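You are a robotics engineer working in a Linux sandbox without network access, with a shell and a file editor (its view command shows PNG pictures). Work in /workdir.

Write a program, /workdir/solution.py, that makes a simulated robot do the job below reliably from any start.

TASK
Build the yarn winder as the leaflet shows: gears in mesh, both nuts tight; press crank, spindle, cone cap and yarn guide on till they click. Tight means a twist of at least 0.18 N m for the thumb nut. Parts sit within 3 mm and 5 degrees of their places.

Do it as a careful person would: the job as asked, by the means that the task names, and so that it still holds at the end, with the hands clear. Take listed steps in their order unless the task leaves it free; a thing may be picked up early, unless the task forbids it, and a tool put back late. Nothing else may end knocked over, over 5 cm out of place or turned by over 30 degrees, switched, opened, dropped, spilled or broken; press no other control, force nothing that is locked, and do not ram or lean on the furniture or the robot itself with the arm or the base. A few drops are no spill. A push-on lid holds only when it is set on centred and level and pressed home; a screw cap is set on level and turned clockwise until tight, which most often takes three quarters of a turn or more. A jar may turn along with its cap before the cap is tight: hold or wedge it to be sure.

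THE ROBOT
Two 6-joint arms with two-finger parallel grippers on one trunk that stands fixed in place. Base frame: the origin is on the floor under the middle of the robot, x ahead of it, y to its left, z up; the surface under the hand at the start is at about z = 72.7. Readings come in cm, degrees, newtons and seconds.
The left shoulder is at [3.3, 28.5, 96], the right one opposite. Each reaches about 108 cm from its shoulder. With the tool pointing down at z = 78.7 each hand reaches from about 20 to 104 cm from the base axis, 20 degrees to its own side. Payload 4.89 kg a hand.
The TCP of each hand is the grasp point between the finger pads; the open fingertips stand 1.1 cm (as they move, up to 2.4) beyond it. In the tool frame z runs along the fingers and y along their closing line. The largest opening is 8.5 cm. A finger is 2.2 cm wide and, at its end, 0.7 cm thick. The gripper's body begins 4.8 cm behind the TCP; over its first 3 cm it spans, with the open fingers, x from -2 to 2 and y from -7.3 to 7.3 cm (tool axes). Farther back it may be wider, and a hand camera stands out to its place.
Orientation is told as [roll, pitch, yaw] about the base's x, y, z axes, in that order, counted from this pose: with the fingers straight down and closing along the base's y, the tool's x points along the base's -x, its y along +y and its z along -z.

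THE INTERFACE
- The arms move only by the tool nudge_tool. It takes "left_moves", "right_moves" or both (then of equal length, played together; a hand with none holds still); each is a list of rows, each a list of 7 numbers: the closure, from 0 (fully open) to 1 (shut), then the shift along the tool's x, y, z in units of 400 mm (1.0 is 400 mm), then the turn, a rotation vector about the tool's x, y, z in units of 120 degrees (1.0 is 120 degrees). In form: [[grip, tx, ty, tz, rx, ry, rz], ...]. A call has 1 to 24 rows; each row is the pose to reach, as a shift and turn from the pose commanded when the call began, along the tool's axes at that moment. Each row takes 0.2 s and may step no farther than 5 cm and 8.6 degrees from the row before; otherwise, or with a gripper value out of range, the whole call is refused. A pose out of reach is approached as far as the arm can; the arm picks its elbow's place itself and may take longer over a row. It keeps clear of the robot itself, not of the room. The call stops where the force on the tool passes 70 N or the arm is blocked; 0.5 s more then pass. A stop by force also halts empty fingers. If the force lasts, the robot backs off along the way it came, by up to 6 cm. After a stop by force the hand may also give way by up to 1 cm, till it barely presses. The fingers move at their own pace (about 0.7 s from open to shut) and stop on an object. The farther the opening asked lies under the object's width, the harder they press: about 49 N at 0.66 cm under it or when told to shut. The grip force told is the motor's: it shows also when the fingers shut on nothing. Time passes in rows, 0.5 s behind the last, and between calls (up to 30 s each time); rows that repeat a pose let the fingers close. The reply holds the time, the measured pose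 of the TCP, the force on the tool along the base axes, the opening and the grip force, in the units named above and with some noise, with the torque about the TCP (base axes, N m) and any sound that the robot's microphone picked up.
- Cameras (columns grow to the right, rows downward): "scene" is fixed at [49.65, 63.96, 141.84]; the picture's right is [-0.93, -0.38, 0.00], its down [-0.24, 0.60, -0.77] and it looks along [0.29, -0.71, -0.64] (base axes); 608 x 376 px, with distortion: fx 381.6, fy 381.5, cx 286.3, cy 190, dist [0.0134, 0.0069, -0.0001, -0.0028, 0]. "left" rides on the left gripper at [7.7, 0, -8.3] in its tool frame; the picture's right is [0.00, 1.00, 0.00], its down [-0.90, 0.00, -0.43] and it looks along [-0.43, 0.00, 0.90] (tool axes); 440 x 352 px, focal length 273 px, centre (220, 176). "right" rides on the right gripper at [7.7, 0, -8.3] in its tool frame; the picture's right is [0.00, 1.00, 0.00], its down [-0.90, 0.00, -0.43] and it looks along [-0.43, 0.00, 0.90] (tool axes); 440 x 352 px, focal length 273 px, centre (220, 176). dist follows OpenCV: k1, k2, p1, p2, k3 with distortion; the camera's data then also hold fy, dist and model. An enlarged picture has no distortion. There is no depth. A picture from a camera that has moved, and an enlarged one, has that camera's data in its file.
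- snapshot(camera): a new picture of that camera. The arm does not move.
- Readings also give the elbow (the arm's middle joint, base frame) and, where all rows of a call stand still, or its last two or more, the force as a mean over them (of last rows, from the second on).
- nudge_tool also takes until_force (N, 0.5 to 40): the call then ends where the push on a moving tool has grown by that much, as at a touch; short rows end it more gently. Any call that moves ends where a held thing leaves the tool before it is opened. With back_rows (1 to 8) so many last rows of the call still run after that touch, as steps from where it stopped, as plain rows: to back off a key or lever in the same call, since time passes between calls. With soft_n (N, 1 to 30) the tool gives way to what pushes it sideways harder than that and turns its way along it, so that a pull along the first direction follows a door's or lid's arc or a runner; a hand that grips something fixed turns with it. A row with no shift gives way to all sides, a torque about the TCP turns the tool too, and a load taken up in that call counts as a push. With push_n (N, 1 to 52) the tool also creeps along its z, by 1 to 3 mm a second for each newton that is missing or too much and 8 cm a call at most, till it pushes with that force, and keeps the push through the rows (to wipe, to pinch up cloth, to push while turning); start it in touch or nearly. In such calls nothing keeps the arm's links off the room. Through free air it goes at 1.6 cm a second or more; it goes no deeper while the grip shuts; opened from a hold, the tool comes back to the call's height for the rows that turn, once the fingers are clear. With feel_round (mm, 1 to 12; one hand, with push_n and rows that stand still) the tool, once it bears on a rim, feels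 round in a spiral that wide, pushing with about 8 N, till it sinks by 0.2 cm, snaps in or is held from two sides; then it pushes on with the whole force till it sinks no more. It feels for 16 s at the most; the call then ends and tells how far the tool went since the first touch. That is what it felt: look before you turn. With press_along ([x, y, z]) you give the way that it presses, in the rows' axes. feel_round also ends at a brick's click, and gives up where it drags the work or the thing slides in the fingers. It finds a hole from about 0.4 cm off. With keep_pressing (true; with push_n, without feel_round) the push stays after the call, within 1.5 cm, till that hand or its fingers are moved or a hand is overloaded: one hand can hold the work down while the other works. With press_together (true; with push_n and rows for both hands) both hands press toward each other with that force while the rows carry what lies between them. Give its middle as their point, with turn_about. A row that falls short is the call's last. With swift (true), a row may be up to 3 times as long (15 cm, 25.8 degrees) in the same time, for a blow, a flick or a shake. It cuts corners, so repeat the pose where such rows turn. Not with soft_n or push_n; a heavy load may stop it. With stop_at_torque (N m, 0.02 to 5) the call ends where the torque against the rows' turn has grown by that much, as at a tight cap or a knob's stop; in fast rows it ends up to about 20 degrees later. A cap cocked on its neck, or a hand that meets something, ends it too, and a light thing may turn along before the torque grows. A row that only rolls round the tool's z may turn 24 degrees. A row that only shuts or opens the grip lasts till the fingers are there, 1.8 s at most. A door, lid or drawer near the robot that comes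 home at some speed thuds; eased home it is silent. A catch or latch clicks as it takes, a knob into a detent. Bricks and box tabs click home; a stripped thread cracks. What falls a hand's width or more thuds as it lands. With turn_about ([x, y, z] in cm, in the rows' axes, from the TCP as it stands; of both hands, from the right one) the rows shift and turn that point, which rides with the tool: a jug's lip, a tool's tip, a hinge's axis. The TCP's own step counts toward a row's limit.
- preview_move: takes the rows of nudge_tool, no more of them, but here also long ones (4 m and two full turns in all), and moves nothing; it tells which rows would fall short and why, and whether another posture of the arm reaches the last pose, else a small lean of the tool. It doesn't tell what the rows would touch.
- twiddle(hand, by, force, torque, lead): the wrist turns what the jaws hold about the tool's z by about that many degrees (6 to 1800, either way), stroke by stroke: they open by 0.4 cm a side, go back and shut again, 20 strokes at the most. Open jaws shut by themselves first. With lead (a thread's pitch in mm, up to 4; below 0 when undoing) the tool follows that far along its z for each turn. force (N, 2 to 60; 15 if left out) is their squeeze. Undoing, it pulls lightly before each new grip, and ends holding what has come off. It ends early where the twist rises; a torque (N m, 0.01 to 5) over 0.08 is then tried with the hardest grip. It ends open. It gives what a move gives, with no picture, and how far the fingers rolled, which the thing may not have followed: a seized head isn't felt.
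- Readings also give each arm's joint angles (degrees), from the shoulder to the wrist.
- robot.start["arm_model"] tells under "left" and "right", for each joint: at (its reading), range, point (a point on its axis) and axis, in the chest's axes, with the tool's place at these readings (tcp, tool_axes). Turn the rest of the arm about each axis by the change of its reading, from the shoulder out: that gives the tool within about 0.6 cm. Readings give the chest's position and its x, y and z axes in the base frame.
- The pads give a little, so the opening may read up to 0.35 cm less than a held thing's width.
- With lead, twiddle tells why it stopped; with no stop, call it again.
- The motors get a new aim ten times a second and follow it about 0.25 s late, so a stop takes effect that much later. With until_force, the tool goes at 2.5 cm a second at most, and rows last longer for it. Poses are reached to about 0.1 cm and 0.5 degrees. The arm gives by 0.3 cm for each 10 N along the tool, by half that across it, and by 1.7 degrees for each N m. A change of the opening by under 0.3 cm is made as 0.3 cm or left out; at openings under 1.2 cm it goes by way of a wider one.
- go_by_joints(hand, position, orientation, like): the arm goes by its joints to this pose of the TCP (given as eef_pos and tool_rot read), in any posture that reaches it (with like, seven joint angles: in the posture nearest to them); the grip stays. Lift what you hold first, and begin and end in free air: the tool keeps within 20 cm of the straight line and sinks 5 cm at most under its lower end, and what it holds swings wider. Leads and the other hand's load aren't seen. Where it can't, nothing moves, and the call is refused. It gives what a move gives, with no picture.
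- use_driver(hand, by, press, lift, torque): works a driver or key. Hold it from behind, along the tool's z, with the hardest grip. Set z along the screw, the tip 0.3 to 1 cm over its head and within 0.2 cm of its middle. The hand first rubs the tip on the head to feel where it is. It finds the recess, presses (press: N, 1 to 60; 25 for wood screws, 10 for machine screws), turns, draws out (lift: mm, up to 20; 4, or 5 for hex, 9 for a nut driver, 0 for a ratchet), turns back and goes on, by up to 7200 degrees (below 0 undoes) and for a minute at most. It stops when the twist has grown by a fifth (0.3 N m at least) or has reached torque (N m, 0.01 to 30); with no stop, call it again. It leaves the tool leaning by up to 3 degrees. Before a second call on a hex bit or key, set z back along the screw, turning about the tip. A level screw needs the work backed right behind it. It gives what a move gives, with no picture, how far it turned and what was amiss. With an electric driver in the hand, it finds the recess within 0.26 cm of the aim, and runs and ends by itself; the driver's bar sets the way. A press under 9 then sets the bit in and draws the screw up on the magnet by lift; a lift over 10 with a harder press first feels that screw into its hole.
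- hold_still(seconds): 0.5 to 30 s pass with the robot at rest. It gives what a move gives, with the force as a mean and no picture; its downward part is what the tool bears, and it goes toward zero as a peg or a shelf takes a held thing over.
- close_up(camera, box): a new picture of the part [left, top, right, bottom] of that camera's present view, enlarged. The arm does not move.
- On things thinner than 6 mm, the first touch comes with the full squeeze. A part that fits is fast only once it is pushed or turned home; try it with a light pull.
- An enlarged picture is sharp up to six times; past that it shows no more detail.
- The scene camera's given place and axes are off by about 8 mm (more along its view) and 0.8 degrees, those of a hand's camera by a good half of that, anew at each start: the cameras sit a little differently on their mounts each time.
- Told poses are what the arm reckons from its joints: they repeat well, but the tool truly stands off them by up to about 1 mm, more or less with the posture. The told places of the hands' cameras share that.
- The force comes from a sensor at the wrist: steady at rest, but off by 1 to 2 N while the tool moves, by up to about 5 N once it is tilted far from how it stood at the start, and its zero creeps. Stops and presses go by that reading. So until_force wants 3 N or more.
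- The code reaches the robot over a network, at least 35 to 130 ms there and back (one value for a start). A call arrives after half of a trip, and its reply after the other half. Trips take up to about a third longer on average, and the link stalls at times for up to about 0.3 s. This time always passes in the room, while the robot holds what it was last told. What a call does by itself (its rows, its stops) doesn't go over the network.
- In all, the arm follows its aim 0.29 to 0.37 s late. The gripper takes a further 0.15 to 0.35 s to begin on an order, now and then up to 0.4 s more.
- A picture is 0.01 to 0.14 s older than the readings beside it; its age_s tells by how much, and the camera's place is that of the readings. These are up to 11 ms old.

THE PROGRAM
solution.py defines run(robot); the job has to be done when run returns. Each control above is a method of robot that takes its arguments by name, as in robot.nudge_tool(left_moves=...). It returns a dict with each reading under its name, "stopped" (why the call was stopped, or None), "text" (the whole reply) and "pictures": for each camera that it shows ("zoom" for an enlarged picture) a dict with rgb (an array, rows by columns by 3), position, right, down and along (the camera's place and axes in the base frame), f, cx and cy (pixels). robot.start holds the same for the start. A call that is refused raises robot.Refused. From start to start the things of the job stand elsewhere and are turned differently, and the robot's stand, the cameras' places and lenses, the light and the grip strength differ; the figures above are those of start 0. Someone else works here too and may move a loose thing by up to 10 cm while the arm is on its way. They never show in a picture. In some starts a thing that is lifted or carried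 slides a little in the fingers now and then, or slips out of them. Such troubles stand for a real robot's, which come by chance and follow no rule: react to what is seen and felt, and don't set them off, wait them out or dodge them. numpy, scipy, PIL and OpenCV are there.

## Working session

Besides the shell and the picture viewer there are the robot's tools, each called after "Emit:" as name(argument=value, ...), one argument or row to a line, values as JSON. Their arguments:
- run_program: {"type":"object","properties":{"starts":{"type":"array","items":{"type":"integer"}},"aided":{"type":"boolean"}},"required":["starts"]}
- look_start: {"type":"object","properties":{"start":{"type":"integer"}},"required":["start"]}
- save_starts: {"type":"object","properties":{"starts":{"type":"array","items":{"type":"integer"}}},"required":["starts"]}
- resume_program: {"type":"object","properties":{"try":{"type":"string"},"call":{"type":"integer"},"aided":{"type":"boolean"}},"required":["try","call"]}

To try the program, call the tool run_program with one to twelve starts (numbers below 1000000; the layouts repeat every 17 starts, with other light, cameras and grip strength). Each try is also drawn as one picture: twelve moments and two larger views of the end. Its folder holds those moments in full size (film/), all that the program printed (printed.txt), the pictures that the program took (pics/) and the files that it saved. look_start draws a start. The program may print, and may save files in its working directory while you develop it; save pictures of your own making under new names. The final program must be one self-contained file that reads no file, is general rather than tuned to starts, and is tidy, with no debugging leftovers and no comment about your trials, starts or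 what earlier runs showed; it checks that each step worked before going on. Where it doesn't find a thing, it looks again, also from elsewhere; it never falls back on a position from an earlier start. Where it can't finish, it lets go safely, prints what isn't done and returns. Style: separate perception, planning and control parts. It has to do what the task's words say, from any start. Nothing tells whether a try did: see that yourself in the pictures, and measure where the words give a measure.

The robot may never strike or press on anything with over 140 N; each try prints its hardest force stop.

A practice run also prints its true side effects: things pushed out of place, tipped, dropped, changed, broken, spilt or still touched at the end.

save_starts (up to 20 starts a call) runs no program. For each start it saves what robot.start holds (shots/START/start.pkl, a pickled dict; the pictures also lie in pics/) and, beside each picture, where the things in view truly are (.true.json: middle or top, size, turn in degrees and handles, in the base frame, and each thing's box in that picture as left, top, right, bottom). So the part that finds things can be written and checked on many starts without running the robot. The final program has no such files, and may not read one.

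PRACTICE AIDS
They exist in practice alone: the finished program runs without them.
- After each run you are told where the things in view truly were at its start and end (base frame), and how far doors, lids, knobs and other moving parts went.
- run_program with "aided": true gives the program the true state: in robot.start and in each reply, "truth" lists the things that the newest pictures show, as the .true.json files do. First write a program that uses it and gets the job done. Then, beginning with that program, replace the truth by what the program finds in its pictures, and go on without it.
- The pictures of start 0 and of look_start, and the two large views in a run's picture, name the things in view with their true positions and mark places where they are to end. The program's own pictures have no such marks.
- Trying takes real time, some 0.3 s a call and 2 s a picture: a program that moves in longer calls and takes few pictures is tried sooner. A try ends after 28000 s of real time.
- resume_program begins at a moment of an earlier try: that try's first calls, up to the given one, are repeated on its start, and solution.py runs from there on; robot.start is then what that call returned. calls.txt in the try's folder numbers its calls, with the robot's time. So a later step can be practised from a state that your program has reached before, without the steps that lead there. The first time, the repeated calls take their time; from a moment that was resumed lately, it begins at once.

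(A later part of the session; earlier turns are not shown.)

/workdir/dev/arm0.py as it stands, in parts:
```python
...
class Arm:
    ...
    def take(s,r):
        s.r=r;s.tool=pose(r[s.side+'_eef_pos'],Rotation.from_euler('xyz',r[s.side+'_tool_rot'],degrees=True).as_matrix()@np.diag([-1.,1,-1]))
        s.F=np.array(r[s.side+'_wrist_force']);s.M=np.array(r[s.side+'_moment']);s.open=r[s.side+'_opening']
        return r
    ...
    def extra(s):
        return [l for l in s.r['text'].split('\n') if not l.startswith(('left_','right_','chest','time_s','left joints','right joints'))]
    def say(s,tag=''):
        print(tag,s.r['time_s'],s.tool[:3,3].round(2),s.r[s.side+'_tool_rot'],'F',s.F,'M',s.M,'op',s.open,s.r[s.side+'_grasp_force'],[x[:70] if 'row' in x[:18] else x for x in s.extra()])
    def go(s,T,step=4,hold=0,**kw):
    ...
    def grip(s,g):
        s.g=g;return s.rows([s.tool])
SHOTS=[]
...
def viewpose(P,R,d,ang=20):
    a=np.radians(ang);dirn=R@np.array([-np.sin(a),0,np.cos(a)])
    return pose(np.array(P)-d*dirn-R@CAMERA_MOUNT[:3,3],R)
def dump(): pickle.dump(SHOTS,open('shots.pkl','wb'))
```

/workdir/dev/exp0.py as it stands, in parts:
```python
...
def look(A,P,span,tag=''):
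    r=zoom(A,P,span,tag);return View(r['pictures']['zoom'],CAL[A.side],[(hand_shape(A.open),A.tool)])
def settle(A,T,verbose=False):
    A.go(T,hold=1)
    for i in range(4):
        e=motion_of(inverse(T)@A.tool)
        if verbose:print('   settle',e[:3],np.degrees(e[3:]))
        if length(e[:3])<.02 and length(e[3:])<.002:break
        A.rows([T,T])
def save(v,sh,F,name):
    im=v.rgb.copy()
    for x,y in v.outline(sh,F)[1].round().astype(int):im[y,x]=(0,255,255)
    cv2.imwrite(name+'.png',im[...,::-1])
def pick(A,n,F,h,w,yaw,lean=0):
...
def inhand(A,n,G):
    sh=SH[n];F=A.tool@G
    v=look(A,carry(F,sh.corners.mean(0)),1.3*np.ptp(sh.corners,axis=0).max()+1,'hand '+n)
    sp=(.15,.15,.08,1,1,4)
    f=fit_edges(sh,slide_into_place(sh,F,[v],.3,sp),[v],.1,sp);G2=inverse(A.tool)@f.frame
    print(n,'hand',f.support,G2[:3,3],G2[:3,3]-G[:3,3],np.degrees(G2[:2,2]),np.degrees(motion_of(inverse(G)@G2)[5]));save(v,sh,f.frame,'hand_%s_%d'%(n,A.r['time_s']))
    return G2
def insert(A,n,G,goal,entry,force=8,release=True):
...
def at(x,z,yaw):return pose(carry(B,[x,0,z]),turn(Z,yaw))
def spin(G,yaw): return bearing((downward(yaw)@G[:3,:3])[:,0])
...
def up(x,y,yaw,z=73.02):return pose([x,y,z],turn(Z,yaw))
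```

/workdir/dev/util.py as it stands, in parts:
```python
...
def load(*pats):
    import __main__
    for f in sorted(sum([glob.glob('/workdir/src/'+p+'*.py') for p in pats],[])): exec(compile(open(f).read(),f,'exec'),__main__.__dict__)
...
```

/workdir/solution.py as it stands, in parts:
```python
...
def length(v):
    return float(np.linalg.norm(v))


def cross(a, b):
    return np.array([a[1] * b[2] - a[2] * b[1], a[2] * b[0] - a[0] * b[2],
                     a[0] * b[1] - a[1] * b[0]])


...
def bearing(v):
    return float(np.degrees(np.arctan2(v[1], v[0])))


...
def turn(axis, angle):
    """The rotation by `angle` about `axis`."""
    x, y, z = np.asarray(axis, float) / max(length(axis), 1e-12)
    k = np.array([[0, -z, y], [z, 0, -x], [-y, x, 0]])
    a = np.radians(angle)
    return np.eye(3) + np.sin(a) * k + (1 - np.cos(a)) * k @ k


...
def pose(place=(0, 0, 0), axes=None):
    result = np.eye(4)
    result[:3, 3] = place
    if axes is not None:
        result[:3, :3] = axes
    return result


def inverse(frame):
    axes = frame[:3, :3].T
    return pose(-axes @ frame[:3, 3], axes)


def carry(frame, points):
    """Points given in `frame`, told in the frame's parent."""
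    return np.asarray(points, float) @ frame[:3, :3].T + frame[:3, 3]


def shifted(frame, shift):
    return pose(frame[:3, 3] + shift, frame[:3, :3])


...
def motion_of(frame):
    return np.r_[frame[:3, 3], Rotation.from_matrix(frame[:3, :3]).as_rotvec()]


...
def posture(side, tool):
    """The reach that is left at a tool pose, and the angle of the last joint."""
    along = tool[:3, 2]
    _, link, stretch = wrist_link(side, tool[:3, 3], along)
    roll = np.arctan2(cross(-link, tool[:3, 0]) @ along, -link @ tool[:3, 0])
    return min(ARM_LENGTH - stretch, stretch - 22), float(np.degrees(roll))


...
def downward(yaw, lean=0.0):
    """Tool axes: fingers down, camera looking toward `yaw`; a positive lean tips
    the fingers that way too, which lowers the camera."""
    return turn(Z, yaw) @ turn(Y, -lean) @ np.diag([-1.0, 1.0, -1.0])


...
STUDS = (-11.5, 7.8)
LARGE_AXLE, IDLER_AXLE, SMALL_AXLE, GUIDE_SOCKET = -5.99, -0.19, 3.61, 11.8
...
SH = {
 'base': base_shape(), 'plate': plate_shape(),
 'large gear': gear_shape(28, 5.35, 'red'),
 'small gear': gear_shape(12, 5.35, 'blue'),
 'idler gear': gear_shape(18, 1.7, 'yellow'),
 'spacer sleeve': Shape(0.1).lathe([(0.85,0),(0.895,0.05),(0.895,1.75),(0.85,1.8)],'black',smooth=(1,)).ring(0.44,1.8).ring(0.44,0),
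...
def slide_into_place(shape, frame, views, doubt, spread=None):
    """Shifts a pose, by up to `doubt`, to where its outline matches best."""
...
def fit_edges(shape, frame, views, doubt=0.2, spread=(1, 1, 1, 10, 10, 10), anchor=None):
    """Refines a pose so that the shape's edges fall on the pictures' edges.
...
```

```bash
cd /workdir; cut -c1-190 runs/007_start7/printed.txt | head -68
```

```text
large gear table 0.8647788460039356 [ 0.001  0.02  -0.001  0.001  0.001  0.001]
   settle [0.014 0.025 0.021] [0. 0. 0.]
   settle [0.014 0.025 0.001] [0. 0. 0.]
   settle [ 0.004 -0.135 -0.019] [0. 0. 0.]
   settle [ 0.044  0.025 -0.029] [0. 0. 0.]
grip 20.2 [86.42 29.5  78.59] [0.0, 0.0, 0.0] F [-0.1 -0.2  0. ] M [ 0.01  0.02 -0.04] op 2.2 40.7 []
lift 21.7 [86.54 29.43 80.5 ] [0.0, 0.0, 0.0] F [ 0.1 -0.1 -0.8] M [ 0.03  0.02 -0.04] op 2.2 40.2 []
large gear hand 0.8407705210489231 [-0.049 -0.016  5.528] [-0.002  0.012 -0.033] [0.179 0.108] -0.12647263848191315
   settle [0.036 0.003 0.028] [-0.191  0.021 -0.1  ]
   settle [ 0.006  0.083 -0.052] [0.206 0.321 0.4  ]
   settle [-0.044 -0.047 -0.012] [-0.191  0.021 -0.1  ]
   settle [-0.034 -0.047  0.028] [ 0.108 -0.379 -0.1  ]
over 31.4 [71.9   2.79 85.57] [-0.1, 0.6, 0.1] F [ 0.  -0.2 -0.5] M [ 0.02 -0.02 -0.02] op 2.2 40.4 []
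down 33.3 [71.98  2.78 84.55] [-0.1, 0.5, 0.1] F [ 0.4 -0.3 -0.2] M [ 0.05 -0.05 -0.01] op 2.2 39.7 []
   left [0.014 0.033 3.622]
down 38.0 [71.97  2.82 80.89] [0.0, 0.3, 0.1] F [-1.7  0.1  5.2] M [ 0.08 -0.14  0.01] op 2.2 40.6 []
   left [ 0.004  0.073 -0.038]
idler gear table 0.8221103489256464 [0.006 0.017 0.    0.    0.    0.002]
   settle [ 0.004 -0.033 -0.003] [-0.098 -0.5    0.4  ]
   settle [ 0.004 -0.013 -0.023] [ 0.   0.2 -0.1]
   settle [-0.006 -0.013 -0.033] [ 0.   0.2 -0.1]
   settle [-0.006  0.007  0.067] [ 0.3   -0.2   -0.099]
grip 58.3 [72.27 22.31 75.35] [0.4, -0.1, 0.1] F [ 0.2 -0.3 -0.1] M [ 0.03  0.02 -0.03] op 4.87 41.1 []
lift 59.8 [72.28 22.36 77.32] [0.0, 0.2, 0.1] F [-0.3 -0.2 -0.6] M [ 0.03 -0.06 -0.02] op 4.87 40.3 []
idler gear hand 0.7783617112503572 [-0.009 -0.02   2.241] [-0.009 -0.016 -0.089] [-0.004  0.12 ] -0.2450357681381395
   settle [-0.037 -0.036 -0.019] [-0.08   0.104 -0.109]
   settle [-0.037 -0.036 -0.029] [ 0.02   0.104 -0.109]
   settle [ 0.046  0.051 -0.019] [ 0.32  -0.296 -0.109]
   settle [0.049 0.021 0.071] [0.019 0.103 0.491]
over 70.1 [71.64 -3.07 81.17] [0.1, 0.1, -85.4] F [-0.1 -0.4 -0.4] M [ 0.06  0.   -0.04] op 4.87 40.5 []
down 72.0 [71.63 -3.05 80.12] [0.1, 0.1, -85.4] F [ 0.1 -0.3  0. ] M [ 0.08  0.02 -0.04] op 4.87 40.8 []
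   left [-0.063 -0.01   2.479]
down 75.9 [71.7  -3.05 77.65] [0.1, 0.1, -85.4] F [ 0.  -0.4  0.5] M [ 0.04  0.   -0.05] op 4.87 40.5 ['stopped in row 14 (left hand): the force on the tool changed by as muc']
   left [ 0.007 -0.01   0.009]
small gear table 0.7486636324536913 [ 0.002 -0.005  0.001 -0.001 -0.002  0.   ]
   settle [ 0.047  0.081 -0.037] [-0.1  0.  -0.1]
   settle [-0.033 -0.019  0.043] [-0.1  0.1 -0.1]
   settle [-0.043 -0.009  0.033] [0.299 0.401 0.399]
   settle [ 0.017  0.041 -0.007] [ 0.2   -0.4   -0.099]
grip 96.6 [87.39 12.05 78.59] [0.1, 0.0, 0.1] F [ 0.2 -0.3  0. ] M [ 0.01  0.05 -0.03] op 2.15 31.5 []
lift 98.2 [87.46 12.12 80.5 ] [0.1, 0.1, 0.1] F [ 0.3 -0.3 -0.7] M [ 0.05  0.03 -0.03] op 2.15 32.0 []
small gear hand 0.8264583161187113 [-0.064  0.005  5.529] [ 0.007 -0.02  -0.02 ] [ 0.387 -0.449] -0.48102534401711544
   settle [ 0.035 -0.056 -0.   ] [-0.351  0.214  0.185]
   settle [-0.031  0.037  0.038] [ 0.353 -0.09  -0.313]
   settle [-0.001  0.028 -0.061] [0.249 0.415 0.182]
   settle [ 0.023 -0.062  0.05 ] [-0.049 -0.286  0.088]
over 109.1 [71.54 -6.87 85.54] [-0.2, 0.6, -106.5] F [-0.4 -0.5 -0.2] M [ 0.08 -0.04 -0.01] op 2.15 31.8 []
down 111.0 [71.48 -6.85 84.5 ] [-0.2, 0.6, -106.6] F [-0.6  0.   0. ] M [ 0.06  0.02 -0.04] op 2.15 31.5 []
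   left [-0.033 -0.02   3.571]
down 115.9 [71.5  -6.83 80.91] [-0.2, 0.5, -106.6] F [-1.2  0.5  3.4] M [ 0.06  0.04 -0.04] op 2.15 31.8 []
   left [-0.013  0.    -0.019]
spacer sleeve table 0.8501276670777124 [ 0.018  0.002  0.002 -0.001  0.    -0.003]
   settle [-0.062  0.047 -0.035] [ 0.4   -0.199  0.201]
   settle [ 0.018 -0.043 -0.055] [-0.3   -0.099 -0.3  ]
   settle [-0.002 -0.043  0.035] [0.1 0.2 0.2]
   settle [-0.072  0.027  0.035] [0.1 0.2 0.2]
grip 137.3 [70.08 14.73 75.89] [0.3, -0.1, 0.3] F [ 0.  -0.3 -0.1] M [ 0.03  0.   -0.04] op 1.8 36.0 []
lift 139.2 [70.2  14.81 77.88] [-0.4, -0.2, -0.2] F [ 0.  -0.3 -0.2] M [ 0.07  0.   -0.04] op 1.8 36.1 []
spacer sleeve hand 0.6936841259696291 [-0.035 -0.063  2.803] [ 0.038 -0.06  -0.075] [-0.394  1.094] -0.07071738008824102
   settle [0.068 0.071 0.064] [ 0.294 -0.004 -0.068]
   settle [-0.029 -0.031 -0.067] [-0.004  0.386  0.44 ]
   settle [-0.048 -0.022  0.043] [-0.106 -0.304 -0.074]
   settle [0.036 0.033 0.064] [-0.106 -0.304 -0.074]
over 149.8 [72.36  8.32 82.63] [1.1, 0.0, -93.1] F [-0.3 -0.1 -0.1] M [ 0.02 -0.05 -0.03] op 1.8 36.4 []
down 151.7 [72.32  8.33 81.6 ] [1.1, 0.0, -93.1] F [-0.5 -0.3  0.3] M [ 0.01 -0.02 -0.02] op 1.8 36.2 []
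   left [0.006 0.033 3.397]
down 156.2 [72.32  8.31 78.17] [1.0, 0.0, -93.1] F [-1.5  0.3  6.6] M [ 0.07  0.06 -0.01] op 1.8 36.3 []
   left [ 0.006  0.013 -0.033]
```

```bash
cd /workdir && python3 - <<'E'
s=open('dev/exp0.py').read()
s=s.replace("""    for i in range(4):
        e=motion_of(inverse(T)@A.tool)
        if verbose:print('   settle',e[:3],np.degrees(e[3:]))
        if length(e[:3])<.02 and length(e[3:])<.002:break""","""    for i in range(2):
        e=motion_of(inverse(T)@A.tool)
        if length(e[:3])<.07:break""")
s+='''
def tr(A,n):
    r=A.robot.snapshot(camera=A.side);print('   TRUTH',[(t['centre'],t['yaw'],t['tilt'],{k:v for k,v in t.items() if k not in('name','centre','size','yaw','tilt','box','foot_top_z')}) for t in r['truth'] if t['name']==n])
'''
open('dev/exp0.py','w').write(s)
E
cat src/[012]*.py dev/arm0.py dev/exp0.py > solution.py; cat >> solution.py <<'E'
def run(robot):
  try:
    L=Arm(robot,'left');R=Arm(robot,'right');by=-93.16;t0=time.time()
    G=pick(L,'thumb nut',up(52.5,-4.6,0),.4,2.9,0)
    print('real',time.time()-t0)
    insert(L,'thumb nut',G,at(STUDS[0],5.0,spin(G,by)),1.4,4,False);tr(L,'thumb nut')
    print('real',time.time()-t0)
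    for b in (60,90,180,360):
        L.take(robot.twiddle(hand='left',by=b,lead=1.25,torque=.25));L.say('tw%d'%b);tr(L,'thumb nut');print('real',time.time()-t0)
  finally: dump()
E
```

```text
(no output)
```

Emit:
resume_program(
  try="007_start7",
  call=169,
  aided=true,
)

```text
start 7: the program ran to its end; ended at 328 s after 22 calls; force stops 0; side effects: none; picture: runs/008_start7/film.png
truly, at the start (base frame, cm): large gear middle [86.5, 29.5, 75.7], turned -156.0 degrees; idler gear middle [72.3, 22.4, 73.9], turned -180.0 degrees; small gear middle [87.4, 12.2, 75.7], turned -42.0 degrees; spacer sleeve middle [63.3, -7.4, 73.9], turned -105.0 degrees; spacer sleeve middle [70.1, 14.8, 73.9], turned 156.0 degrees; bridge plate middle [83.2, -3.8, 74.6], turned -93.0 degrees; yarn cone middle [59.6, -40.5, 76.4], turned 151.0 degrees; thumb nut middle [59.6, -23.4, 73.7], turned 25.0 degrees; thumb nut middle [52.5, -4.6, 73.7], turned 122.0 degrees; crank middle [58.2, 12.0, 74.3], turned 48.0 degrees; cone spindle middle [69.5, -24.1, 78.1], turned -93.0 degrees; cone cap middle [74.2, -42.4, 73.8], turned 146.0 degrees; yarn guide middle [80.9, -36.8, 80.2], turned -93.0 degrees; winder base middle [71.7, -3.2, 76.3], turned -93.0 degrees; green project board middle [70.2, -3.1, 73.4], turned -93.0 degrees; red shorts middle [85.5, -62.0, 75.5], its own corners (two of the hem, then the upper outer ends) [[81.0, -60.7, 72.3], [81.2, -73.7, 72.2], [91.6, -74.1, 72.7], [95.0, -59.5, 72.3]], the middle of its top edge [87.1, -69.6, 72.3], 18% lying open
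truly, at the end (base frame, cm): large gear middle [72.0, 2.8, 78.0], turned -156.0 degrees; bridge plate middle [71.8, -1.3, 77.5], turned -93.0 degrees; yarn cone middle [59.6, -40.5, 76.4], turned 151.0 degrees; thumb nut middle [59.6, -23.4, 73.7], turned 25.0 degrees; thumb nut middle [72.3, 8.3, 79.1], turned 64.0 degrees; crank middle [58.2, 12.0, 74.3], turned 48.0 degrees; cone spindle middle [69.5, -24.1, 78.1], turned -93.0 degrees; cone cap middle [74.2, -42.4, 73.8], turned 146.0 degrees; yarn guide middle [80.9, -36.8, 80.2], turned -93.0 degrees; winder base middle [71.7, -3.2, 76.3], turned -93.0 degrees; green project board middle [70.2, -3.1, 73.4], turned -93.0 degrees; yarn winder leaflet middle [104.7, -2.8, 85.4], turned -98.0 degrees
thumb nut table 0.916859874686267 [-0.027 -0.024  0.007 -0.    -0.001  0.076]
grip 243.3 [52.47 -4.65 75.7 ] [0.0, -0.1, -0.3] F [-0.1  0.1  0.3] M [-0.02 -0.02 -0.01] op 2.87 41.1 []
lift 245.0 [52.47 -4.65 77.74] [0.0, -0.2, 0.2] F [-0.1 -0.1 -0.8] M [ 0.01 -0.01 -0.01] op 2.87 41.2 []
thumb nut hand 0.8378355497583149 [ 0.054 -0.047  2.581] [ 0.052 -0.083 -0.072] [-0.006  0.158] 0.04880000121915047
real 19.78262758255005
over 251.1 [72.35  8.21 82.35] [0.1, 0.0, -93.2] F [-0.3  0.1 -0.3] M [-0.03 -0.03 -0.04] op 2.87 40.7 []
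down 252.7 [72.33  8.21 81.81] [0.1, 0.0, -93.2] F [-0.7  0.3 -0.5] M [-0.05 -0.01 -0.01] op 2.87 40.4 ['stopped in row 5 (left hand): the force on the tool changed by as much']
   left [-0.009  0.023  1.229]
   TRUTH [([59.6, -23.4, 73.7], 25.0, 0, {}), ([72.3, 8.2, 79.8], 28.0, 0, {})]
real 29.10709309577942
tw60 259.2 [72.31  8.2  81.79] [-0.1, -0.1, -153.6] F [-0.2 -0.1 -0.2] M [ 0.01 -0.03 -0.02] op 4.41 0.0 ['fingers rolled: 60.0', 'strokes: 1']
   TRUTH [([59.6, -23.4, 73.7], 25.0, 0, {}), ([72.3, 8.3, 79.4], -27.0, 0, {})]
real 47.37242603302002
tw90 281.8 [72.33  8.34 81.8 ] [-0.1, -0.1, -123.8] F [-0.4 -0.3  0.1] M [ 0.03 -0.06 -0.02] op 4.35 0.0 ['fingers rolled: 90.0', 'strokes: 2']
   TRUTH [([59.6, -23.4, 73.7], 25.0, 0, {}), ([72.3, 8.3, 79.3], -117.0, 0, {})]
real 102.47220063209534
tw180 299.3 [72.32  8.32 81.8 ] [-0.2, 0.1, -123.7] F [-0.4 -0.2  0.1] M [ 0.02 -0.08 -0.03] op 4.23 0.0 ['fingers rolled: 180.0', 'strokes: 2']
   TRUTH [([59.6, -23.4, 73.7], 25.0, 0, {}), ([72.3, 8.3, 79.3], 63.0, 0, {})]
real 147.94554591178894
tw360 327.5 [72.27  8.24 81.71] [-0.1, 0.1, -123.3] F [-0.2  0.   0.3] M [ 0.   -0.04  0.  ] op 4.23 0.0 ['fingers rolled: 360.0', 'strokes: 3']
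   TRUTH [([59.6, -23.4, 73.7], 25.0, 0, {}), ([72.3, 8.3, 79.1], 64.0, 0, {})]
real 219.49769282341003
```

```bash
cd /workdir; tail -3 runs/008_start7/calls.txt; cat >> dev/exp0.py <<'E'
def nuth(L,x):
    F=at(x,5.3,0);v=look(L,carry(F,[0,0,1]),6);sh=SH['thumb nut'];sp=(.03,.03,.5,.1,.1,.1)
    f=fit_edges(sh,slide_into_place(sh,F,[v],.6,sp),[v],.1,sp,F);print('   nut',f.support,carry(inverse(B),f.frame[:3,3]))
def stroke(L,T,a0,a1,op,st=23,dz=0,**kw):
    rows=[];A=L.tool
    def add(g,a,z):
        m=motion_of(inverse(T@pose(axes=turn(Z,a0)))@T@pose([0,0,z],turn(Z,a)));rows.append([g,0,0,z/40,0,0,(a-a0)/120])
    n=int(np.ceil((a1-a0)/st));gc=1-op/8.5;go=1-3.5/8.5
    for a in np.linspace(a0,a1,n+1):add(gc,a,0)
    n=int(np.ceil((a1-a0)/23))
    for a in np.linspace(a1,a0,n+1):add(go,a,dz)
    return L.take(L.robot.nudge_tool(**{L.side+'_moves':[[float(x) for x in r] for r in rows]},**kw))
E
cat src/[012]*.py dev/arm0.py dev/exp0.py > solution.py; cat >> solution.py <<'E'
def run(robot):
  try:
    L=Arm(robot,'left');R=Arm(robot,'right');by=-93.16;t0=time.time()
    L.g=1-3.5/8.5
    T=pose([72.31,8.25,81.2],downward(by));settle(L,T@pose(axes=turn(Z,-52)));nuth(L,STUDS[0])
    for i in range(14):
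        r=stroke(L,T,-52,52,2.7,stop_at_torque=.12);L.say('st');
        if i%2:tr(L,'thumb nut');nuth(L,STUDS[0])
        if r['stopped']:break
    tr(L,'thumb nut');print('real',time.time()-t0)
    L.take(robot.hold_still(seconds=.5));L.say()
    L.grip(1-3.5/8.5);L.say();settle(L,T);nuth(L,STUDS[0])
    L.take(robot.twiddle(hand='left',by=60,lead=1.5,torque=.26));L.say('tw');tr(L,'thumb nut');print('real',time.time()-t0)
    L.g=1-4.3/8.5;L.go(shifted(L.tool,8*Z))
  finally: dump()
E
```

```text
189 299.4 s snapshot
190 327.5 s twiddle
191 327.6 s snapshot
```

Emit:
resume_program(
  try="008_start7",
  call=191,
  aided=true,
)

```text
start 7: the program ran to its end; ended at 404 s after 39 calls; force stops 0; side effects: none; picture: runs/009_start7/film.png
truly, at the start (base frame, cm): large gear middle [86.5, 29.5, 75.7], turned -156.0 degrees; idler gear middle [72.3, 22.4, 73.9], turned -180.0 degrees; small gear middle [87.4, 12.2, 75.7], turned -42.0 degrees; spacer sleeve middle [63.3, -7.4, 73.9], turned -105.0 degrees; spacer sleeve middle [70.1, 14.8, 73.9], turned 156.0 degrees; bridge plate middle [83.2, -3.8, 74.6], turned -93.0 degrees; yarn cone middle [59.6, -40.5, 76.4], turned 151.0 degrees; thumb nut middle [59.6, -23.4, 73.7], turned 25.0 degrees; thumb nut middle [52.5, -4.6, 73.7], turned 122.0 degrees; crank middle [58.2, 12.0, 74.3], turned 48.0 degrees; cone spindle middle [69.5, -24.1, 78.1], turned -93.0 degrees; cone cap middle [74.2, -42.4, 73.8], turned 146.0 degrees; yarn guide middle [80.9, -36.8, 80.2], turned -93.0 degrees; winder base middle [71.7, -3.2, 76.3], turned -93.0 degrees; green project board middle [70.2, -3.1, 73.4], turned -93.0 degrees; red shorts middle [85.5, -62.0, 75.5], its own corners (two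 of the hem, then the upper outer ends) [[81.0, -60.7, 72.3], [81.2, -73.7, 72.2], [91.6, -74.1, 72.7], [95.0, -59.5, 72.3]], the middle of its top edge [87.1, -69.6, 72.3], 18% lying open
truly, at the end (base frame, cm): large gear middle [72.0, 2.8, 78.0], turned -156.0 degrees; idler gear middle [71.7, -3.0, 76.2], turned 95.0 degrees; small gear middle [71.5, -6.9, 78.0], turned -150.0 degrees; spacer sleeve middle [72.3, 8.3, 76.2], turned 62.0 degrees; bridge plate middle [71.8, -1.3, 77.5], turned -93.0 degrees; yarn cone middle [59.6, -40.5, 76.4], turned 151.0 degrees; thumb nut middle [59.6, -23.4, 73.7], turned 25.0 degrees; thumb nut middle [72.3, 8.3, 78.6], turned 8.0 degrees; crank middle [58.2, 12.0, 74.3], turned 48.0 degrees; cone spindle middle [69.5, -24.1, 78.1], turned -93.0 degrees; cone cap middle [74.2, -42.4, 73.8], turned 146.0 degrees; yarn guide middle [80.9, -36.8, 80.2], turned -93.0 degrees; winder base middle [71.7, -3.2, 76.3], turned -93.0 degrees; green project board middle [70.2, -3.1, 73.4], turned -93.0 degrees; yarn winder leaflet middle [104.7, -2.8, 85.4], turned -98.0 degrees
 -41.1] F [-0.4 -0.2  0.2] M [ 0.03 -0.04 -0.03] op 3.48 0.1 []
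   TRUTH [([59.6, -23.4, 73.7], 25.0, 0, {}), ([72.3, 8.3, 79.0], 13.0, 0, {})]
   nut 0.8318415164548284 [-11.514  -0.039   5.429]
st 354.0 [72.27  8.24 81.23] [0.1, -0.1, -41.0] F [-0.1 -0.2  0. ] M [ 0.03  0.01 -0.03] op 3.51 0.0 []
st 358.1 [72.3   8.26 81.24] [-0.1, -0.2, -41.1] F [-0.3 -0.2  0.1] M [ 0.02 -0.04 -0.01] op 3.51 0.2 []
   TRUTH [([59.6, -23.4, 73.7], 25.0, 0, {}), ([72.3, 8.3, 78.9], 170.0, 0, {})]
   nut 0.8476297620734194 [-11.52   -0.036   5.362]
st 362.5 [72.29  8.26 81.21] [-0.1, 0.3, -41.1] F [-0.4 -0.2  0. ] M [ 0.04 -0.05 -0.01] op 3.51 0.1 []
st 366.2 [72.29  8.25 81.21] [0.0, 0.0, -41.1] F [-0.1 -0.3  0.1] M [ 0.03 -0.03 -0.03] op 3.51 0.0 []
   TRUTH [([59.6, -23.4, 73.7], 25.0, 0, {}), ([72.3, 8.3, 78.9], -38.0, 0, {})]
   nut 0.826656833089373 [-11.519  -0.027   5.287]
st 370.2 [72.3   8.26 81.25] [0.2, 0.0, -41.2] F [-0.2 -0.1  0. ] M [ 0.02 -0.03 -0.02] op 3.51 0.2 []
st 374.2 [72.29  8.24 81.22] [-0.2, -0.1, -41.0] F [-0.1  0.   0. ] M [-0.02 -0.01 -0.04] op 3.48 0.1 []
   TRUTH [([59.6, -23.4, 73.7], 25.0, 0, {}), ([72.3, 8.3, 78.8], 118.0, 0, {})]
   nut 0.8300246784591017 [-11.519  -0.025   5.213]
st 378.6 [72.28  8.24 81.21] [0.0, -0.1, -40.9] F [-0.2 -0.1  0.1] M [ 0.   -0.04 -0.04] op 3.48 0.0 []
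st 382.3 [72.3   8.25 81.26] [0.1, -0.1, -40.9] F [-0.2  0.1  0. ] M [-0.02 -0.02 -0.01] op 3.48 0.2 []
   TRUTH [([59.6, -23.4, 73.7], 25.0, 0, {}), ([72.3, 8.3, 78.7], -89.0, 0, {})]
   nut 0.8315192451796664 [-11.523  -0.039   5.149]
st 386.4 [72.31  8.24 81.25] [-0.1, 0.0, -41.2] F [-0.3  0.1 -0.1] M [-0.03 -0.02 -0.04] op 3.51 0.1 []
st 390.9 [72.28  8.24 81.24] [0.0, 0.0, -40.9] F [-0.2  0.2  0. ] M [-0.04 -0.01  0.  ] op 3.51 0.0 []
   TRUTH [([59.6, -23.4, 73.7], 25.0, 0, {}), ([72.3, 8.3, 78.6], 68.0, 0, {})]
   nut 0.815683873689577 [-11.52   -0.025   5.065]
   TRUTH [([59.6, -23.4, 73.7], 25.0, 0, {}), ([72.3, 8.3, 78.6], 68.0, 0, {})]
real 170.42875409126282
 392.5 [72.28  8.24 81.24] [0.0, 0.0, -41.1] F [-0.5  0.3  0.1] M [-0.05 -0.05 -0.01] op 3.51 0.0 []
 393.4 [72.28  8.24 81.24] [0.0, 0.0, -41.1] F [-0.2  0.1  0.1] M [-0.03 -0.01  0.  ] op 3.51 0.0 []
   nut 0.8831595150283449 [-11.563  -0.004   5.103]
tw 402.8 [72.32  8.27 81.22] [-0.1, -0.1, -153.3] F [-0.4 -0.3  0.2] M [ 0.03 -0.04 -0.01] op 4.23 0.0 ['fingers rolled: 60.0', 'strokes: 1']
   TRUTH [([59.6, -23.4, 73.7], 25.0, 0, {}), ([72.3, 8.3, 78.6], 8.0, 0, {})]
real 205.29278779029846
```

```bash
cd /workdir && python3 - <<'E'
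import pickle
C,P,M=pickle.load(open('dev/cal7.pkl','rb'))
open('dev/exp0.py','a').write('\nCRANK=np.array(%s)\n'%P['crank'].round(6).tolist()+'''
def press(A,n,G,goal,entry,maxf=45):
    T=goal@inverse(G)
    z=max(A.tool[2,3],T[2,3]+entry+2)
    A.go(pose(np.r_[A.tool[:2,3],z],A.tool[:3,:3]))
    A.go(pose(np.r_[T[:2,3],z],T[:3,:3]))
    settle(A,shifted(T,(entry+.4)*Z));A.g=1
    r=A.go(shifted(A.tool,(T[2,3]-.8-A.tool[2,3])*Z),step=.2,until_force=4);A.say('touch');print('   left',A.tool[:3,3]-T[:3,3])
    for i in range(16):
        r=A.rows([shifted(A.tool,-.2*Z)]);print('   p',A.tool[:3,3]-T[:3,3],A.F,A.M,A.extra(),r.get('sound'))
        if A.F[2]>maxf or r['stopped']:break
    A.go(shifted(A.tool,A.F[2]*.03*Z),step=.5);A.say('relax');tr(A,n)
    A.grip(1-(A.open+1.5)/8.5);A.go(A.tool@pose([0,0,-8]),hold=1)
    v=look(A,carry(goal,[0,0,2]),14,'done '+n);save(v,SH[n],goal,'done_%s_%d'%(n,A.r['time_s']));tr(A,n)
''')
print(P['crank'].round(2))
E
cat src/[012]*.py dev/arm0.py dev/exp0.py > solution.py; cat >> solution.py <<'E'
def run(robot):
  try:
    L=Arm(robot,'left');R=Arm(robot,'right');by=-93.16;t0=time.time()
    L.g=1-3.5/8.5
    T=pose([72.31,8.25,81.0],downward(by));L.go(shifted(T,5*Z)@pose(axes=turn(Z,-52)));settle(L,T@pose(axes=turn(Z,-52)));nuth(L,STUDS[0])
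    for i in range(6):
        r=stroke(L,T,-52,52,2.75,st=10,stop_at_torque=.12);L.say('st');tr(L,'thumb nut')
        if r['stopped']:break
        nuth(L,STUDS[0])
    L.take(robot.hold_still(seconds=.5));L.say()
    L.grip(1-3.5/8.5);L.say();settle(L,T);nuth(L,STUDS[0])
    L.take(robot.twiddle(hand='left',by=45,lead=1.25,torque=.26));L.say('tw');print({k:v for k,v in L.r.items() if not k.startswith(('left','right','text','chest','truth'))});tr(L,'thumb nut');print('real',time.time()-t0)
    L.g=1-4.3/8.5;L.go(shifted(L.tool,8*Z))
    # crank
    F=CRANK;a=F[:3,2];c=F[:3,0];upv=F[:3,1]*np.sign(F[2,1])
    t=-upv*np.cos(np.radians(60))-a*np.sin(np.radians(60));x=cross(c,t);x*=np.sign(x[2])
    Rt=np.column_stack([x,cross(t,x),t]);T=pose(carry(F,[-4.5,0,2.8])+(.3-2.35)*t+.35*x,Rt)
    print(posture('left',T));L.g=1-2.9/8.5
    L.go(shifted(T,14*Z));settle(L,T@pose([0,0,-3]));L.go(T,step=.5,until_force=5);L.say('at');G=inverse(L.tool)@F
    L.grip(1-1.3/8.5);L.say('grip');L.go(shifted(T,12*Z));G=inhand(L,'crank',G)
    goal=max((pose(carry(B,[-22,-6,0]),turn(Z,y)) for y in range(0,360,15)),key=lambda g:-abs(posture('left',g@inverse(G))[1]))
    T=goal@inverse(G);L.go(shifted(T,12*Z));L.go(shifted(T,1*Z));L.go(shifted(T,-.4*Z),step=.2,until_force=3);L.say('set');print(T[:3,3])
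    L.grip(1-2.9/8.5);L.go(L.tool@pose([0,0,-7]));tr(L,'crank')
    G=pick(L,'crank',goal,.3,3.2,bearing(goal[:3,0])+180)
    press(L,'crank',G,at(LARGE_AXLE,7.75-1.4,by),1.4)
    L.go(shifted(L.tool,8*Z));L.go(pose([45,55,100],downward(0)));print('real',time.time()-t0)
    G=pick(R,'cone spindle',up(69.5,-24.19,0),5,1,0)
    press(R,'cone spindle',G,at(SMALL_AXLE,7.75-1.4,spin(G,0)),1.4)
  finally: dump()
E
tail -1 runs/009_start7/calls.txt
```

```text
[[ 0.66 -0.1   0.74 57.93]
 [ 0.74 -0.11 -0.67 14.85]
 [ 0.15  0.99 -0.   74.61]
 [ 0.    0.    0.    1.  ]]
230 404.1 s nudge_tool
```

Emit:
resume_program(
  try="009_start7",
  call=230,
  aided=true,
)

```text
start 7: the program ran to its end; ended at 541 s after 103 calls; force stops 0; side effects: none; picture: runs/010_start7/film.png
truly, at the start (base frame, cm): large gear middle [86.5, 29.5, 75.7], turned -156.0 degrees; idler gear middle [72.3, 22.4, 73.9], turned -180.0 degrees; small gear middle [87.4, 12.2, 75.7], turned -42.0 degrees; spacer sleeve middle [63.3, -7.4, 73.9], turned -105.0 degrees; spacer sleeve middle [70.1, 14.8, 73.9], turned 156.0 degrees; bridge plate middle [83.2, -3.8, 74.6], turned -93.0 degrees; yarn cone middle [59.6, -40.5, 76.4], turned 151.0 degrees; thumb nut middle [59.6, -23.4, 73.7], turned 25.0 degrees; thumb nut middle [52.5, -4.6, 73.7], turned 122.0 degrees; crank middle [58.2, 12.0, 74.3], turned 48.0 degrees; cone spindle middle [69.5, -24.1, 78.1], turned -93.0 degrees; cone cap middle [74.2, -42.4, 73.8], turned 146.0 degrees; yarn guide middle [80.9, -36.8, 80.2], turned -93.0 degrees; winder base middle [71.7, -3.2, 76.3], turned -93.0 degrees; green project board middle [70.2, -3.1, 73.4], turned -93.0 degrees; red shorts middle [85.5, -62.0, 75.5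], its own corners (two of the hem, then the upper outer ends) [[81.0, -60.7, 72.3], [81.2, -73.7, 72.2], [91.6, -74.1, 72.7], [95.0, -59.5, 72.3]], the middle of its top edge [87.1, -69.6, 72.3], 18% lying open
truly, at the end (base frame, cm): large gear middle [72.0, 2.8, 78.0], turned -156.0 degrees; idler gear middle [71.7, -3.0, 76.2], turned 95.0 degrees; small gear middle [71.5, -6.8, 78.0], turned -150.0 degrees; spacer sleeve middle [71.3, -11.0, 76.2], turned 152.0 degrees; bridge plate middle [71.9, -1.3, 77.5], turned -93.0 degrees; yarn cone middle [59.6, -40.5, 76.4], turned 151.0 degrees; thumb nut middle [59.6, -23.4, 73.7], turned 25.0 degrees; thumb nut middle [72.3, 8.3, 78.6], turned -32.0 degrees; crank middle [72.1, 4.7, 81.9], turned -93.0 degrees; cone spindle middle [71.5, -6.8, 84.9], turned -94.0 degrees; cone cap middle [74.3, -42.4, 73.8], turned 146.0 degrees; yarn guide middle [80.9, -36.8, 80.2], turned -93.0 degrees; winder base middle [71.7, -3.2, 76.3], turned -93.0 degrees; green project board middle [70.2, -3.1, 73.4], turned -93.0 degrees; catnip tin middle [60.8, 53.0, 74.1], turned -93.0 degrees; pate can middle [60.3, 44.0, 73.8], turned -93.0 degrees
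 0.03] [] None
   p [ 0.007 -0.029 -0.584] [-7.1  0.5 28.7] [-0.03  0.16  0.02] [] None
   p [ 0.017 -0.029 -0.744] [-7.   0.6 28.4] [-0.05  0.17  0.01] [] None
   p [ 0.017 -0.029 -0.944] [-7.3  0.5 28.7] [-0.04  0.14  0.01] [] None
   p [ 0.007 -0.039 -1.214] [-7.6  0.3 28.6] [0.   0.11 0.03] [] None
relax 493.6 [72.01  2.86 80.7 ] [-0.2, 1.6, 89.4] F [-3.  -2.2 11.8] M [-0.01 -0.05  0.02] op 3.16 39.1 []
   TRUTH [([72.1, 4.7, 81.9], -93.0, 0, {})]
   TRUTH [([72.1, 4.7, 81.9], -93.0, 0, {})]
real 309.06173038482666
cone spindle table 0.7257624042588323 [ 0.038  0.037  0.002 -0.002  0.002 -0.03 ]
grip 512.1 [ 69.49 -24.16  80.42] [-0.2, 0.5, 0.4] F [-0.3  0.8  0.8] M [-0.1  -0.06  0.03] op 0.99 36.0 []
lift 513.6 [ 69.59 -24.12  82.42] [0.0, -0.3, -0.1] F [-0.1  0.8 -0.8] M [-0.12 -0.02  0.01] op 0.99 35.6 []
cone spindle hand 0.7742411524602917 [-0.087 -0.026  7.35 ] [ 0.036 -0.058 -0.047] [ 0.228 -0.318] 0.0023029604127857706
touch 522.3 [71.43 -6.74 87.35] [-0.3, 0.5, -0.1] F [-0.4  0.6  1.2] M [-0.09 -0.09  0.03] op 0.99 36.4 ['stopped in row 8 (right hand): the force on the tool changed by as muc']
   left [0.019 0.038 0.65 ]
   p [0.029 0.048 0.64 ] [-0.8  0.4  4.5] [-0.11 -0.04  0.02] [] None
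   p [0.049 0.048 0.63 ] [-1.4 -0.1  8.8] [-0.11  0.01  0.02] [] None
   p [0.049 0.068 0.63 ] [-1.2 -1.2 12.8] [-0.16  0.    0.02] [] None
   p [0.059 0.088 0.64 ] [-2.8 -0.7 17. ] [-0.21  0.07  0.02] [] None
   p [0.059 0.048 0.53 ] [-4.6 -2.  19.2] [-0.14  0.07  0.03] ['heard: snap'] None
   p [0.049 0.048 0.53 ] [-3.4 -3.  23.1] [-0.14  0.04  0.03] [] None
   p [0.049 0.058 0.53 ] [-4.1 -3.6 26.9] [-0.13  0.04  0.03] [] None
   p [0.069 0.058 0.53 ] [-4.8 -4.  30.7] [-0.14  0.03  0.03] [] None
   p [0.079 0.048 0.47 ] [-5.3 -4.3 33.3] [-0.15 -0.06  0.04] [] None
   p [0.119 0.028 0.2  ] [-4.7 -3.8 31.8] [-0.18 -0.03  0.04] [] None
   p [0.119 0.008 0.19 ] [-4.3 -2.4 34.7] [-0.14 -0.01  0.04] [] None
   p [ 0.139 -0.002 -0.22 ] [-2.8 -1.9 31.8] [-0.1   0.01  0.04] [] None
   p [ 0.119  0.008 -0.23 ] [-2.3 -2.9 35.4] [-0.16 -0.02  0.04] [] None
   p [ 0.149  0.008 -0.6  ] [-2.  -1.5 31.1] [-0.16  0.03  0.05] [] None
   p [ 0.139  0.018 -0.6  ] [-1.8 -2.7 34.2] [-0.16  0.    0.05] [] None
   p [ 0.149  0.028 -0.96 ] [-0.8 -3.1 31.1] [-0.08 -0.03  0.04] [] None
relax 537.9 [71.54 -6.76 85.74] [-0.3, -0.2, -0.2] F [ 2.6 -1.  13.8] M [-0.07 -0.27  0.02] op 0.99 36.1 []
   TRUTH [([71.5, -6.8, 84.9], -94.0, 0, {})]
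   TRUTH [([71.5, -6.8, 84.9], -94.0, 0, {})]
```

```bash
cd /workdir; cut -c1-260 runs/010_start7/printed.txt | head -48
```

```text
   nut 0.8167958818965285 [-11.525  -0.051   5.044]
st 412.3 [72.28  8.18 80.99] [-0.2, 0.0, -103.6] F [-0.2  0.2  0. ] M [-0.04 -0.01 -0.01] op 3.77 0.0 ['stopped in row 10 (left hand): the torque grew by the amount asked; th']
   TRUTH [([59.6, -23.4, 73.7], 25.0, 0, {}), ([72.3, 8.3, 78.6], -33.0, 0, {})]
 413.6 [72.27  8.18 80.99] [-0.2, 0.0, -103.7] F [-0.5  0.4  0. ] M [-0.03  0.   -0.01] op 2.84 3.0 []
 414.9 [72.27  8.18 80.99] [-0.3, 0.0, -103.7] F [-0.3  0.3  0. ] M [-0.05 -0.02  0.  ] op 3.51 0.1 []
   nut 0.861587818657836 [-11.556  -0.004   5.054]
tw 428.7 [72.29  8.27 81.  ] [-0.2, -0.1, -96.1] F [-0.5 -0.4  0. ] M [ 0.04 -0.05 -0.02] op 4.35 0.1 ['fingers rolled: 0.0', 'strokes: 2', 'stopped: the twist at the wrist rose to the torque asked for']
{'stopped': 'the twist at the wrist rose to the torque asked for', 'time_s': 428.7, 'fingers rolled': 0.0, 'strokes': 2, 'pictures': {}}
   TRUTH [([59.6, -23.4, 73.7], 25.0, 0, {}), ([72.3, 8.3, 78.6], -32.0, 0, {})]
real 75.71183347702026
(5.42328689334154, 0.40112136023666317)
at 437.8 [58.41  8.2  75.58] [16.8, 58.9, -27.2] F [-3.7 -0.7  3.5] M [-0.2  -0.42 -0.4 ] op 2.87 0.0 ['stopped in row 6 (left hand): the force on the tool changed by as much']
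grip 439.1 [58.39  8.14 75.68] [16.8, 59.0, -27.2] F [-2.8 -2.4  3.6] M [-0.2  -0.38 -0.48] op 1.88 32.6 []
crank hand 0.6620511930808666 [1.066 4.437 4.995] [ 0.104 -0.008  0.031] [-28.817   0.386] 2.125108825399013
set 447.6 [64.08 15.28 77.81] [0.7, -30.5, -17.3] F [1.  0.8 0.4] M [-0.16  0.09 -0.07] op 1.88 32.7 ['stopped in row 7 (left hand): the force on the tool changed by as much']
[64.065 15.246 77.823]
   TRUTH [([66.4, 17.2, 75.1], 73.0, 0, {})]
crank table 0.6595741037487348 [ 0.039 -0.117  0.017 -0.     0.003 -0.036]
grip 463.5 [67.04 19.05 75.57] [0.0, -0.1, -105.0] F [-0.1  0.  -0.1] M [-0.01 -0.01 -0.01] op 3.19 40.1 []
lift 465.3 [66.95 19.08 77.53] [0.0, -0.1, -105.0] F [-0.3 -0.5 -0.4] M [ 0.08 -0.02 -0.03] op 3.19 40.7 []
crank hand 0.7409009946665139 [ 0.097 -0.007  2.587] [0.086 0.024 0.034] [ 1.35  -0.016] -0.10360045078508602
touch 477.9 [71.97  2.91 82.54] [0.1, 1.6, 88.9] F [-0.3  0.2  0.5] M [-0.04 -0.03 -0.02] op 3.19 40.3 ['stopped in row 8 (left hand): the force on the tool changed by as much']
   left [-0.023  0.011  0.606]
   p [-0.003  0.011  0.586] [-0.4  0.2  3.9] [ 0.02 -0.01 -0.02] [] None
   p [0.017 0.011 0.566] [-1.4  0.7  7.7] [ 0.06  0.02 -0.02] [] None
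   p [0.027 0.011 0.556] [-2.7  1.2 12.2] [ 0.06  0.08 -0.02] [] None
   p [0.057 0.011 0.536] [-3.9  1.7 15.8] [ 0.07  0.08 -0.03] [] None
   p [0.047 0.021 0.526] [-3.4  1.  19.2] [ 0.05  0.07 -0.03] [] None
   p [0.057 0.011 0.516] [-5.7  2.5 21.8] [ 0.06  0.1  -0.03] [] None
   p [0.057 0.011 0.506] [-5.2  1.6 25.2] [-0.03  0.05 -0.03] [] None
   p [-0.023  0.011  0.446] [-6.9  2.4 27.7] [ 0.01  0.1  -0.01] ['heard: snap'] None
   p [-0.003  0.001  0.306] [-8.2  3.4 29.6] [0.04 0.16 0.02] [] None
   p [-0.003 -0.019  0.096] [-9.7  1.7 30.1] [-0.01  0.25  0.02] [] None
   p [ 0.027 -0.019 -0.154] [-8.   0.4 29.1] [-0.02  0.15  0.02] [] None
   p [ 0.007 -0.019 -0.334] [-7.5  0.4 29.1] [-0.02  0.15  0.03] [] None
   p [ 0.007 -0.029 -0.584] [-7.1  0.5 28.7] [-0.03  0.16  0.02] [] None
   p [ 0.017 -0.029 -0.744] [-7.   0.6 28.4] [-0.05  0.17  0.01] [] None
   p [ 0.017 -0.029 -0.944] [-7.3  0.5 28.7] [-0.04  0.14  0.01] [] None
   p [ 0.007 -0.039 -1.214] [-7.6  0.3 28.6] [0.   0.11 0.03] [] None
relax 493.6 [72.01  2.86 80.7 ] [-0.2, 1.6, 89.4] F [-3.  -2.2 11.8] M [-0.01 -0.05  0.02] op 3.16 39.1 []
   TRUTH [([72.1, 4.7, 81.9], -93.0, 0, {})]
   TRUTH [([72.1, 4.7, 81.9], -93.0, 0, {})]
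real 309.06173038482666
cone spindle table 0.7257624042588323 [ 0.038  0.037  0.002 -0.002  0.002 -0.03 ]
grip 512.1 [ 69.49 -24.16  80.42] [-0.2, 0.5, 0.4] F [-0.3  0.8  0.8] M [-0.1  -0.06  0.03] op 0.99 36.0 []
lift 513.6 [ 69.59 -24.12  82.42] [0.0, -0.3, -0.1] F [-0.1  0.8 -0.8] M [-0.12 -0.02  0.01] op 0.99 35.6 []
cone spindle hand 0.7742411524602917 [-0.087 -0.026  7.35 ] [ 0.036 -0.058 -0.047] [ 0.228 -0.318] 0.0023029604127857706
touch 522.3 [71.43 -6.74 87.35] [-0.3, 0.5, -0.1] F [-0.4  0.6  1.2] M [-0.09 -0.09  0.03] op 0.99 36.4 ['stopped in row 8 (right hand): the force on the tool changed by as muc']
```

```bash
cd /workdir && grep -h "stopped in row 10" -r runs/010_start7/ --include=*.txt | cut -c1-400; sed -i "s/if A.F\[2\]>maxf or r\['stopped'\]:break/if A.F[2]>maxf or r['stopped'] or 'snap' in r['text']:print([k for k in r if not k.startswith(('left','right'))]);break/" dev/exp0.py
cat src/[012]*.py dev/arm0.py dev/exp0.py > solution.py; cat >> solution.py <<'E'
def run(robot):
  try:
    L=Arm(robot,'left');R=Arm(robot,'right');by=-93.16;t0=time.time()
    R.g=.5;R.go(shifted(R.tool,4*Z));R.go(pose([60,-40,97],downward(0)))
    G=pick(R,'yarn cone',up(59.61,-40.56,0),4.8,3.35,0)
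    R.go(pose([60,-35,100],downward(0)))
    insert(R,'yarn cone',G,at(SMALL_AXLE,9.0,spin(G,0)),8,5);tr(R,'yarn cone')
    R.go(pose([70,-35,98],downward(0)))
    G=pick(R,'cone cap',up(74.25,-42.45,0),.3,2.2,0)
    R.go(pose([70,-42,95],downward(0)))
    press(R,'cone cap',G,at(SMALL_AXLE,16,spin(G,0)),1.0)
    R.go(pose([76,-40,98],downward(0)))
    F=up(80.86,-36.82,by,73.38);Rt=downward(by+180,28);T=pose(carry(F,[0,0,6])-1.3*Rt[:,2],Rt);R.g=.5
    R.go(T@pose([0,0,-12]));R.go(T@pose([0,0,-2]));settle(R,T);G=inverse(R.tool)@F;R.grip(1);R.say('grip')
    R.go(shifted(T,.5*Z),step=.2);R.say('pull');R.go(shifted(T,2*Z),step=.3);R.go(shifted(T,7*Z));G=inhand(R,'yarn guide',G)
    goal=at(GUIDE_SOCKET,1.2,by);R.go(shifted(goal@inverse(G),6*Z))
    P=carry(R.tool@G,[0,0,5]);L.go(pose([50,20,95],downward(-30,30)));L.go(viewpose(P,downward(-20,50),24,20));v=look(L,P,17);save(v,SH['yarn guide'],R.tool@G,'guide_side');v=look(L,R.tool[:3,3]+8*Z,40,'handside')
    L.go(pose([45,30,100],downward(0)))
    press(R,'yarn guide',G,goal,1.2)
    R.go(pose([62,-28,100],downward(0)));R.go(pose([55,-25,90],downward(0)))
    L.go(pose([55,5,103],downward(-90,64)))
    for yaw in (0,90,-90):
        R.go(pose([55,-25,90],downward(yaw)))
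        for g in ((0,) if yaw==0 else (0,.6,1)):
            R.grip(g);look(L,[55,-25,100],40,'handside');SHOTS[-1]['other']=R.tool.copy()
  finally: dump()
E
tail -1 runs/010_start7/calls.txt
```

```text
st 412.3 [72.28  8.18 80.99] [-0.2, 0.0, -103.6] F [-0.2  0.2  0. ] M [-0.04 -0.01 -0.01] op 3.77 0.0 ['stopped in row 10 (left hand): the torque grew by the amount asked; th']
333 541.3 s snapshot
```

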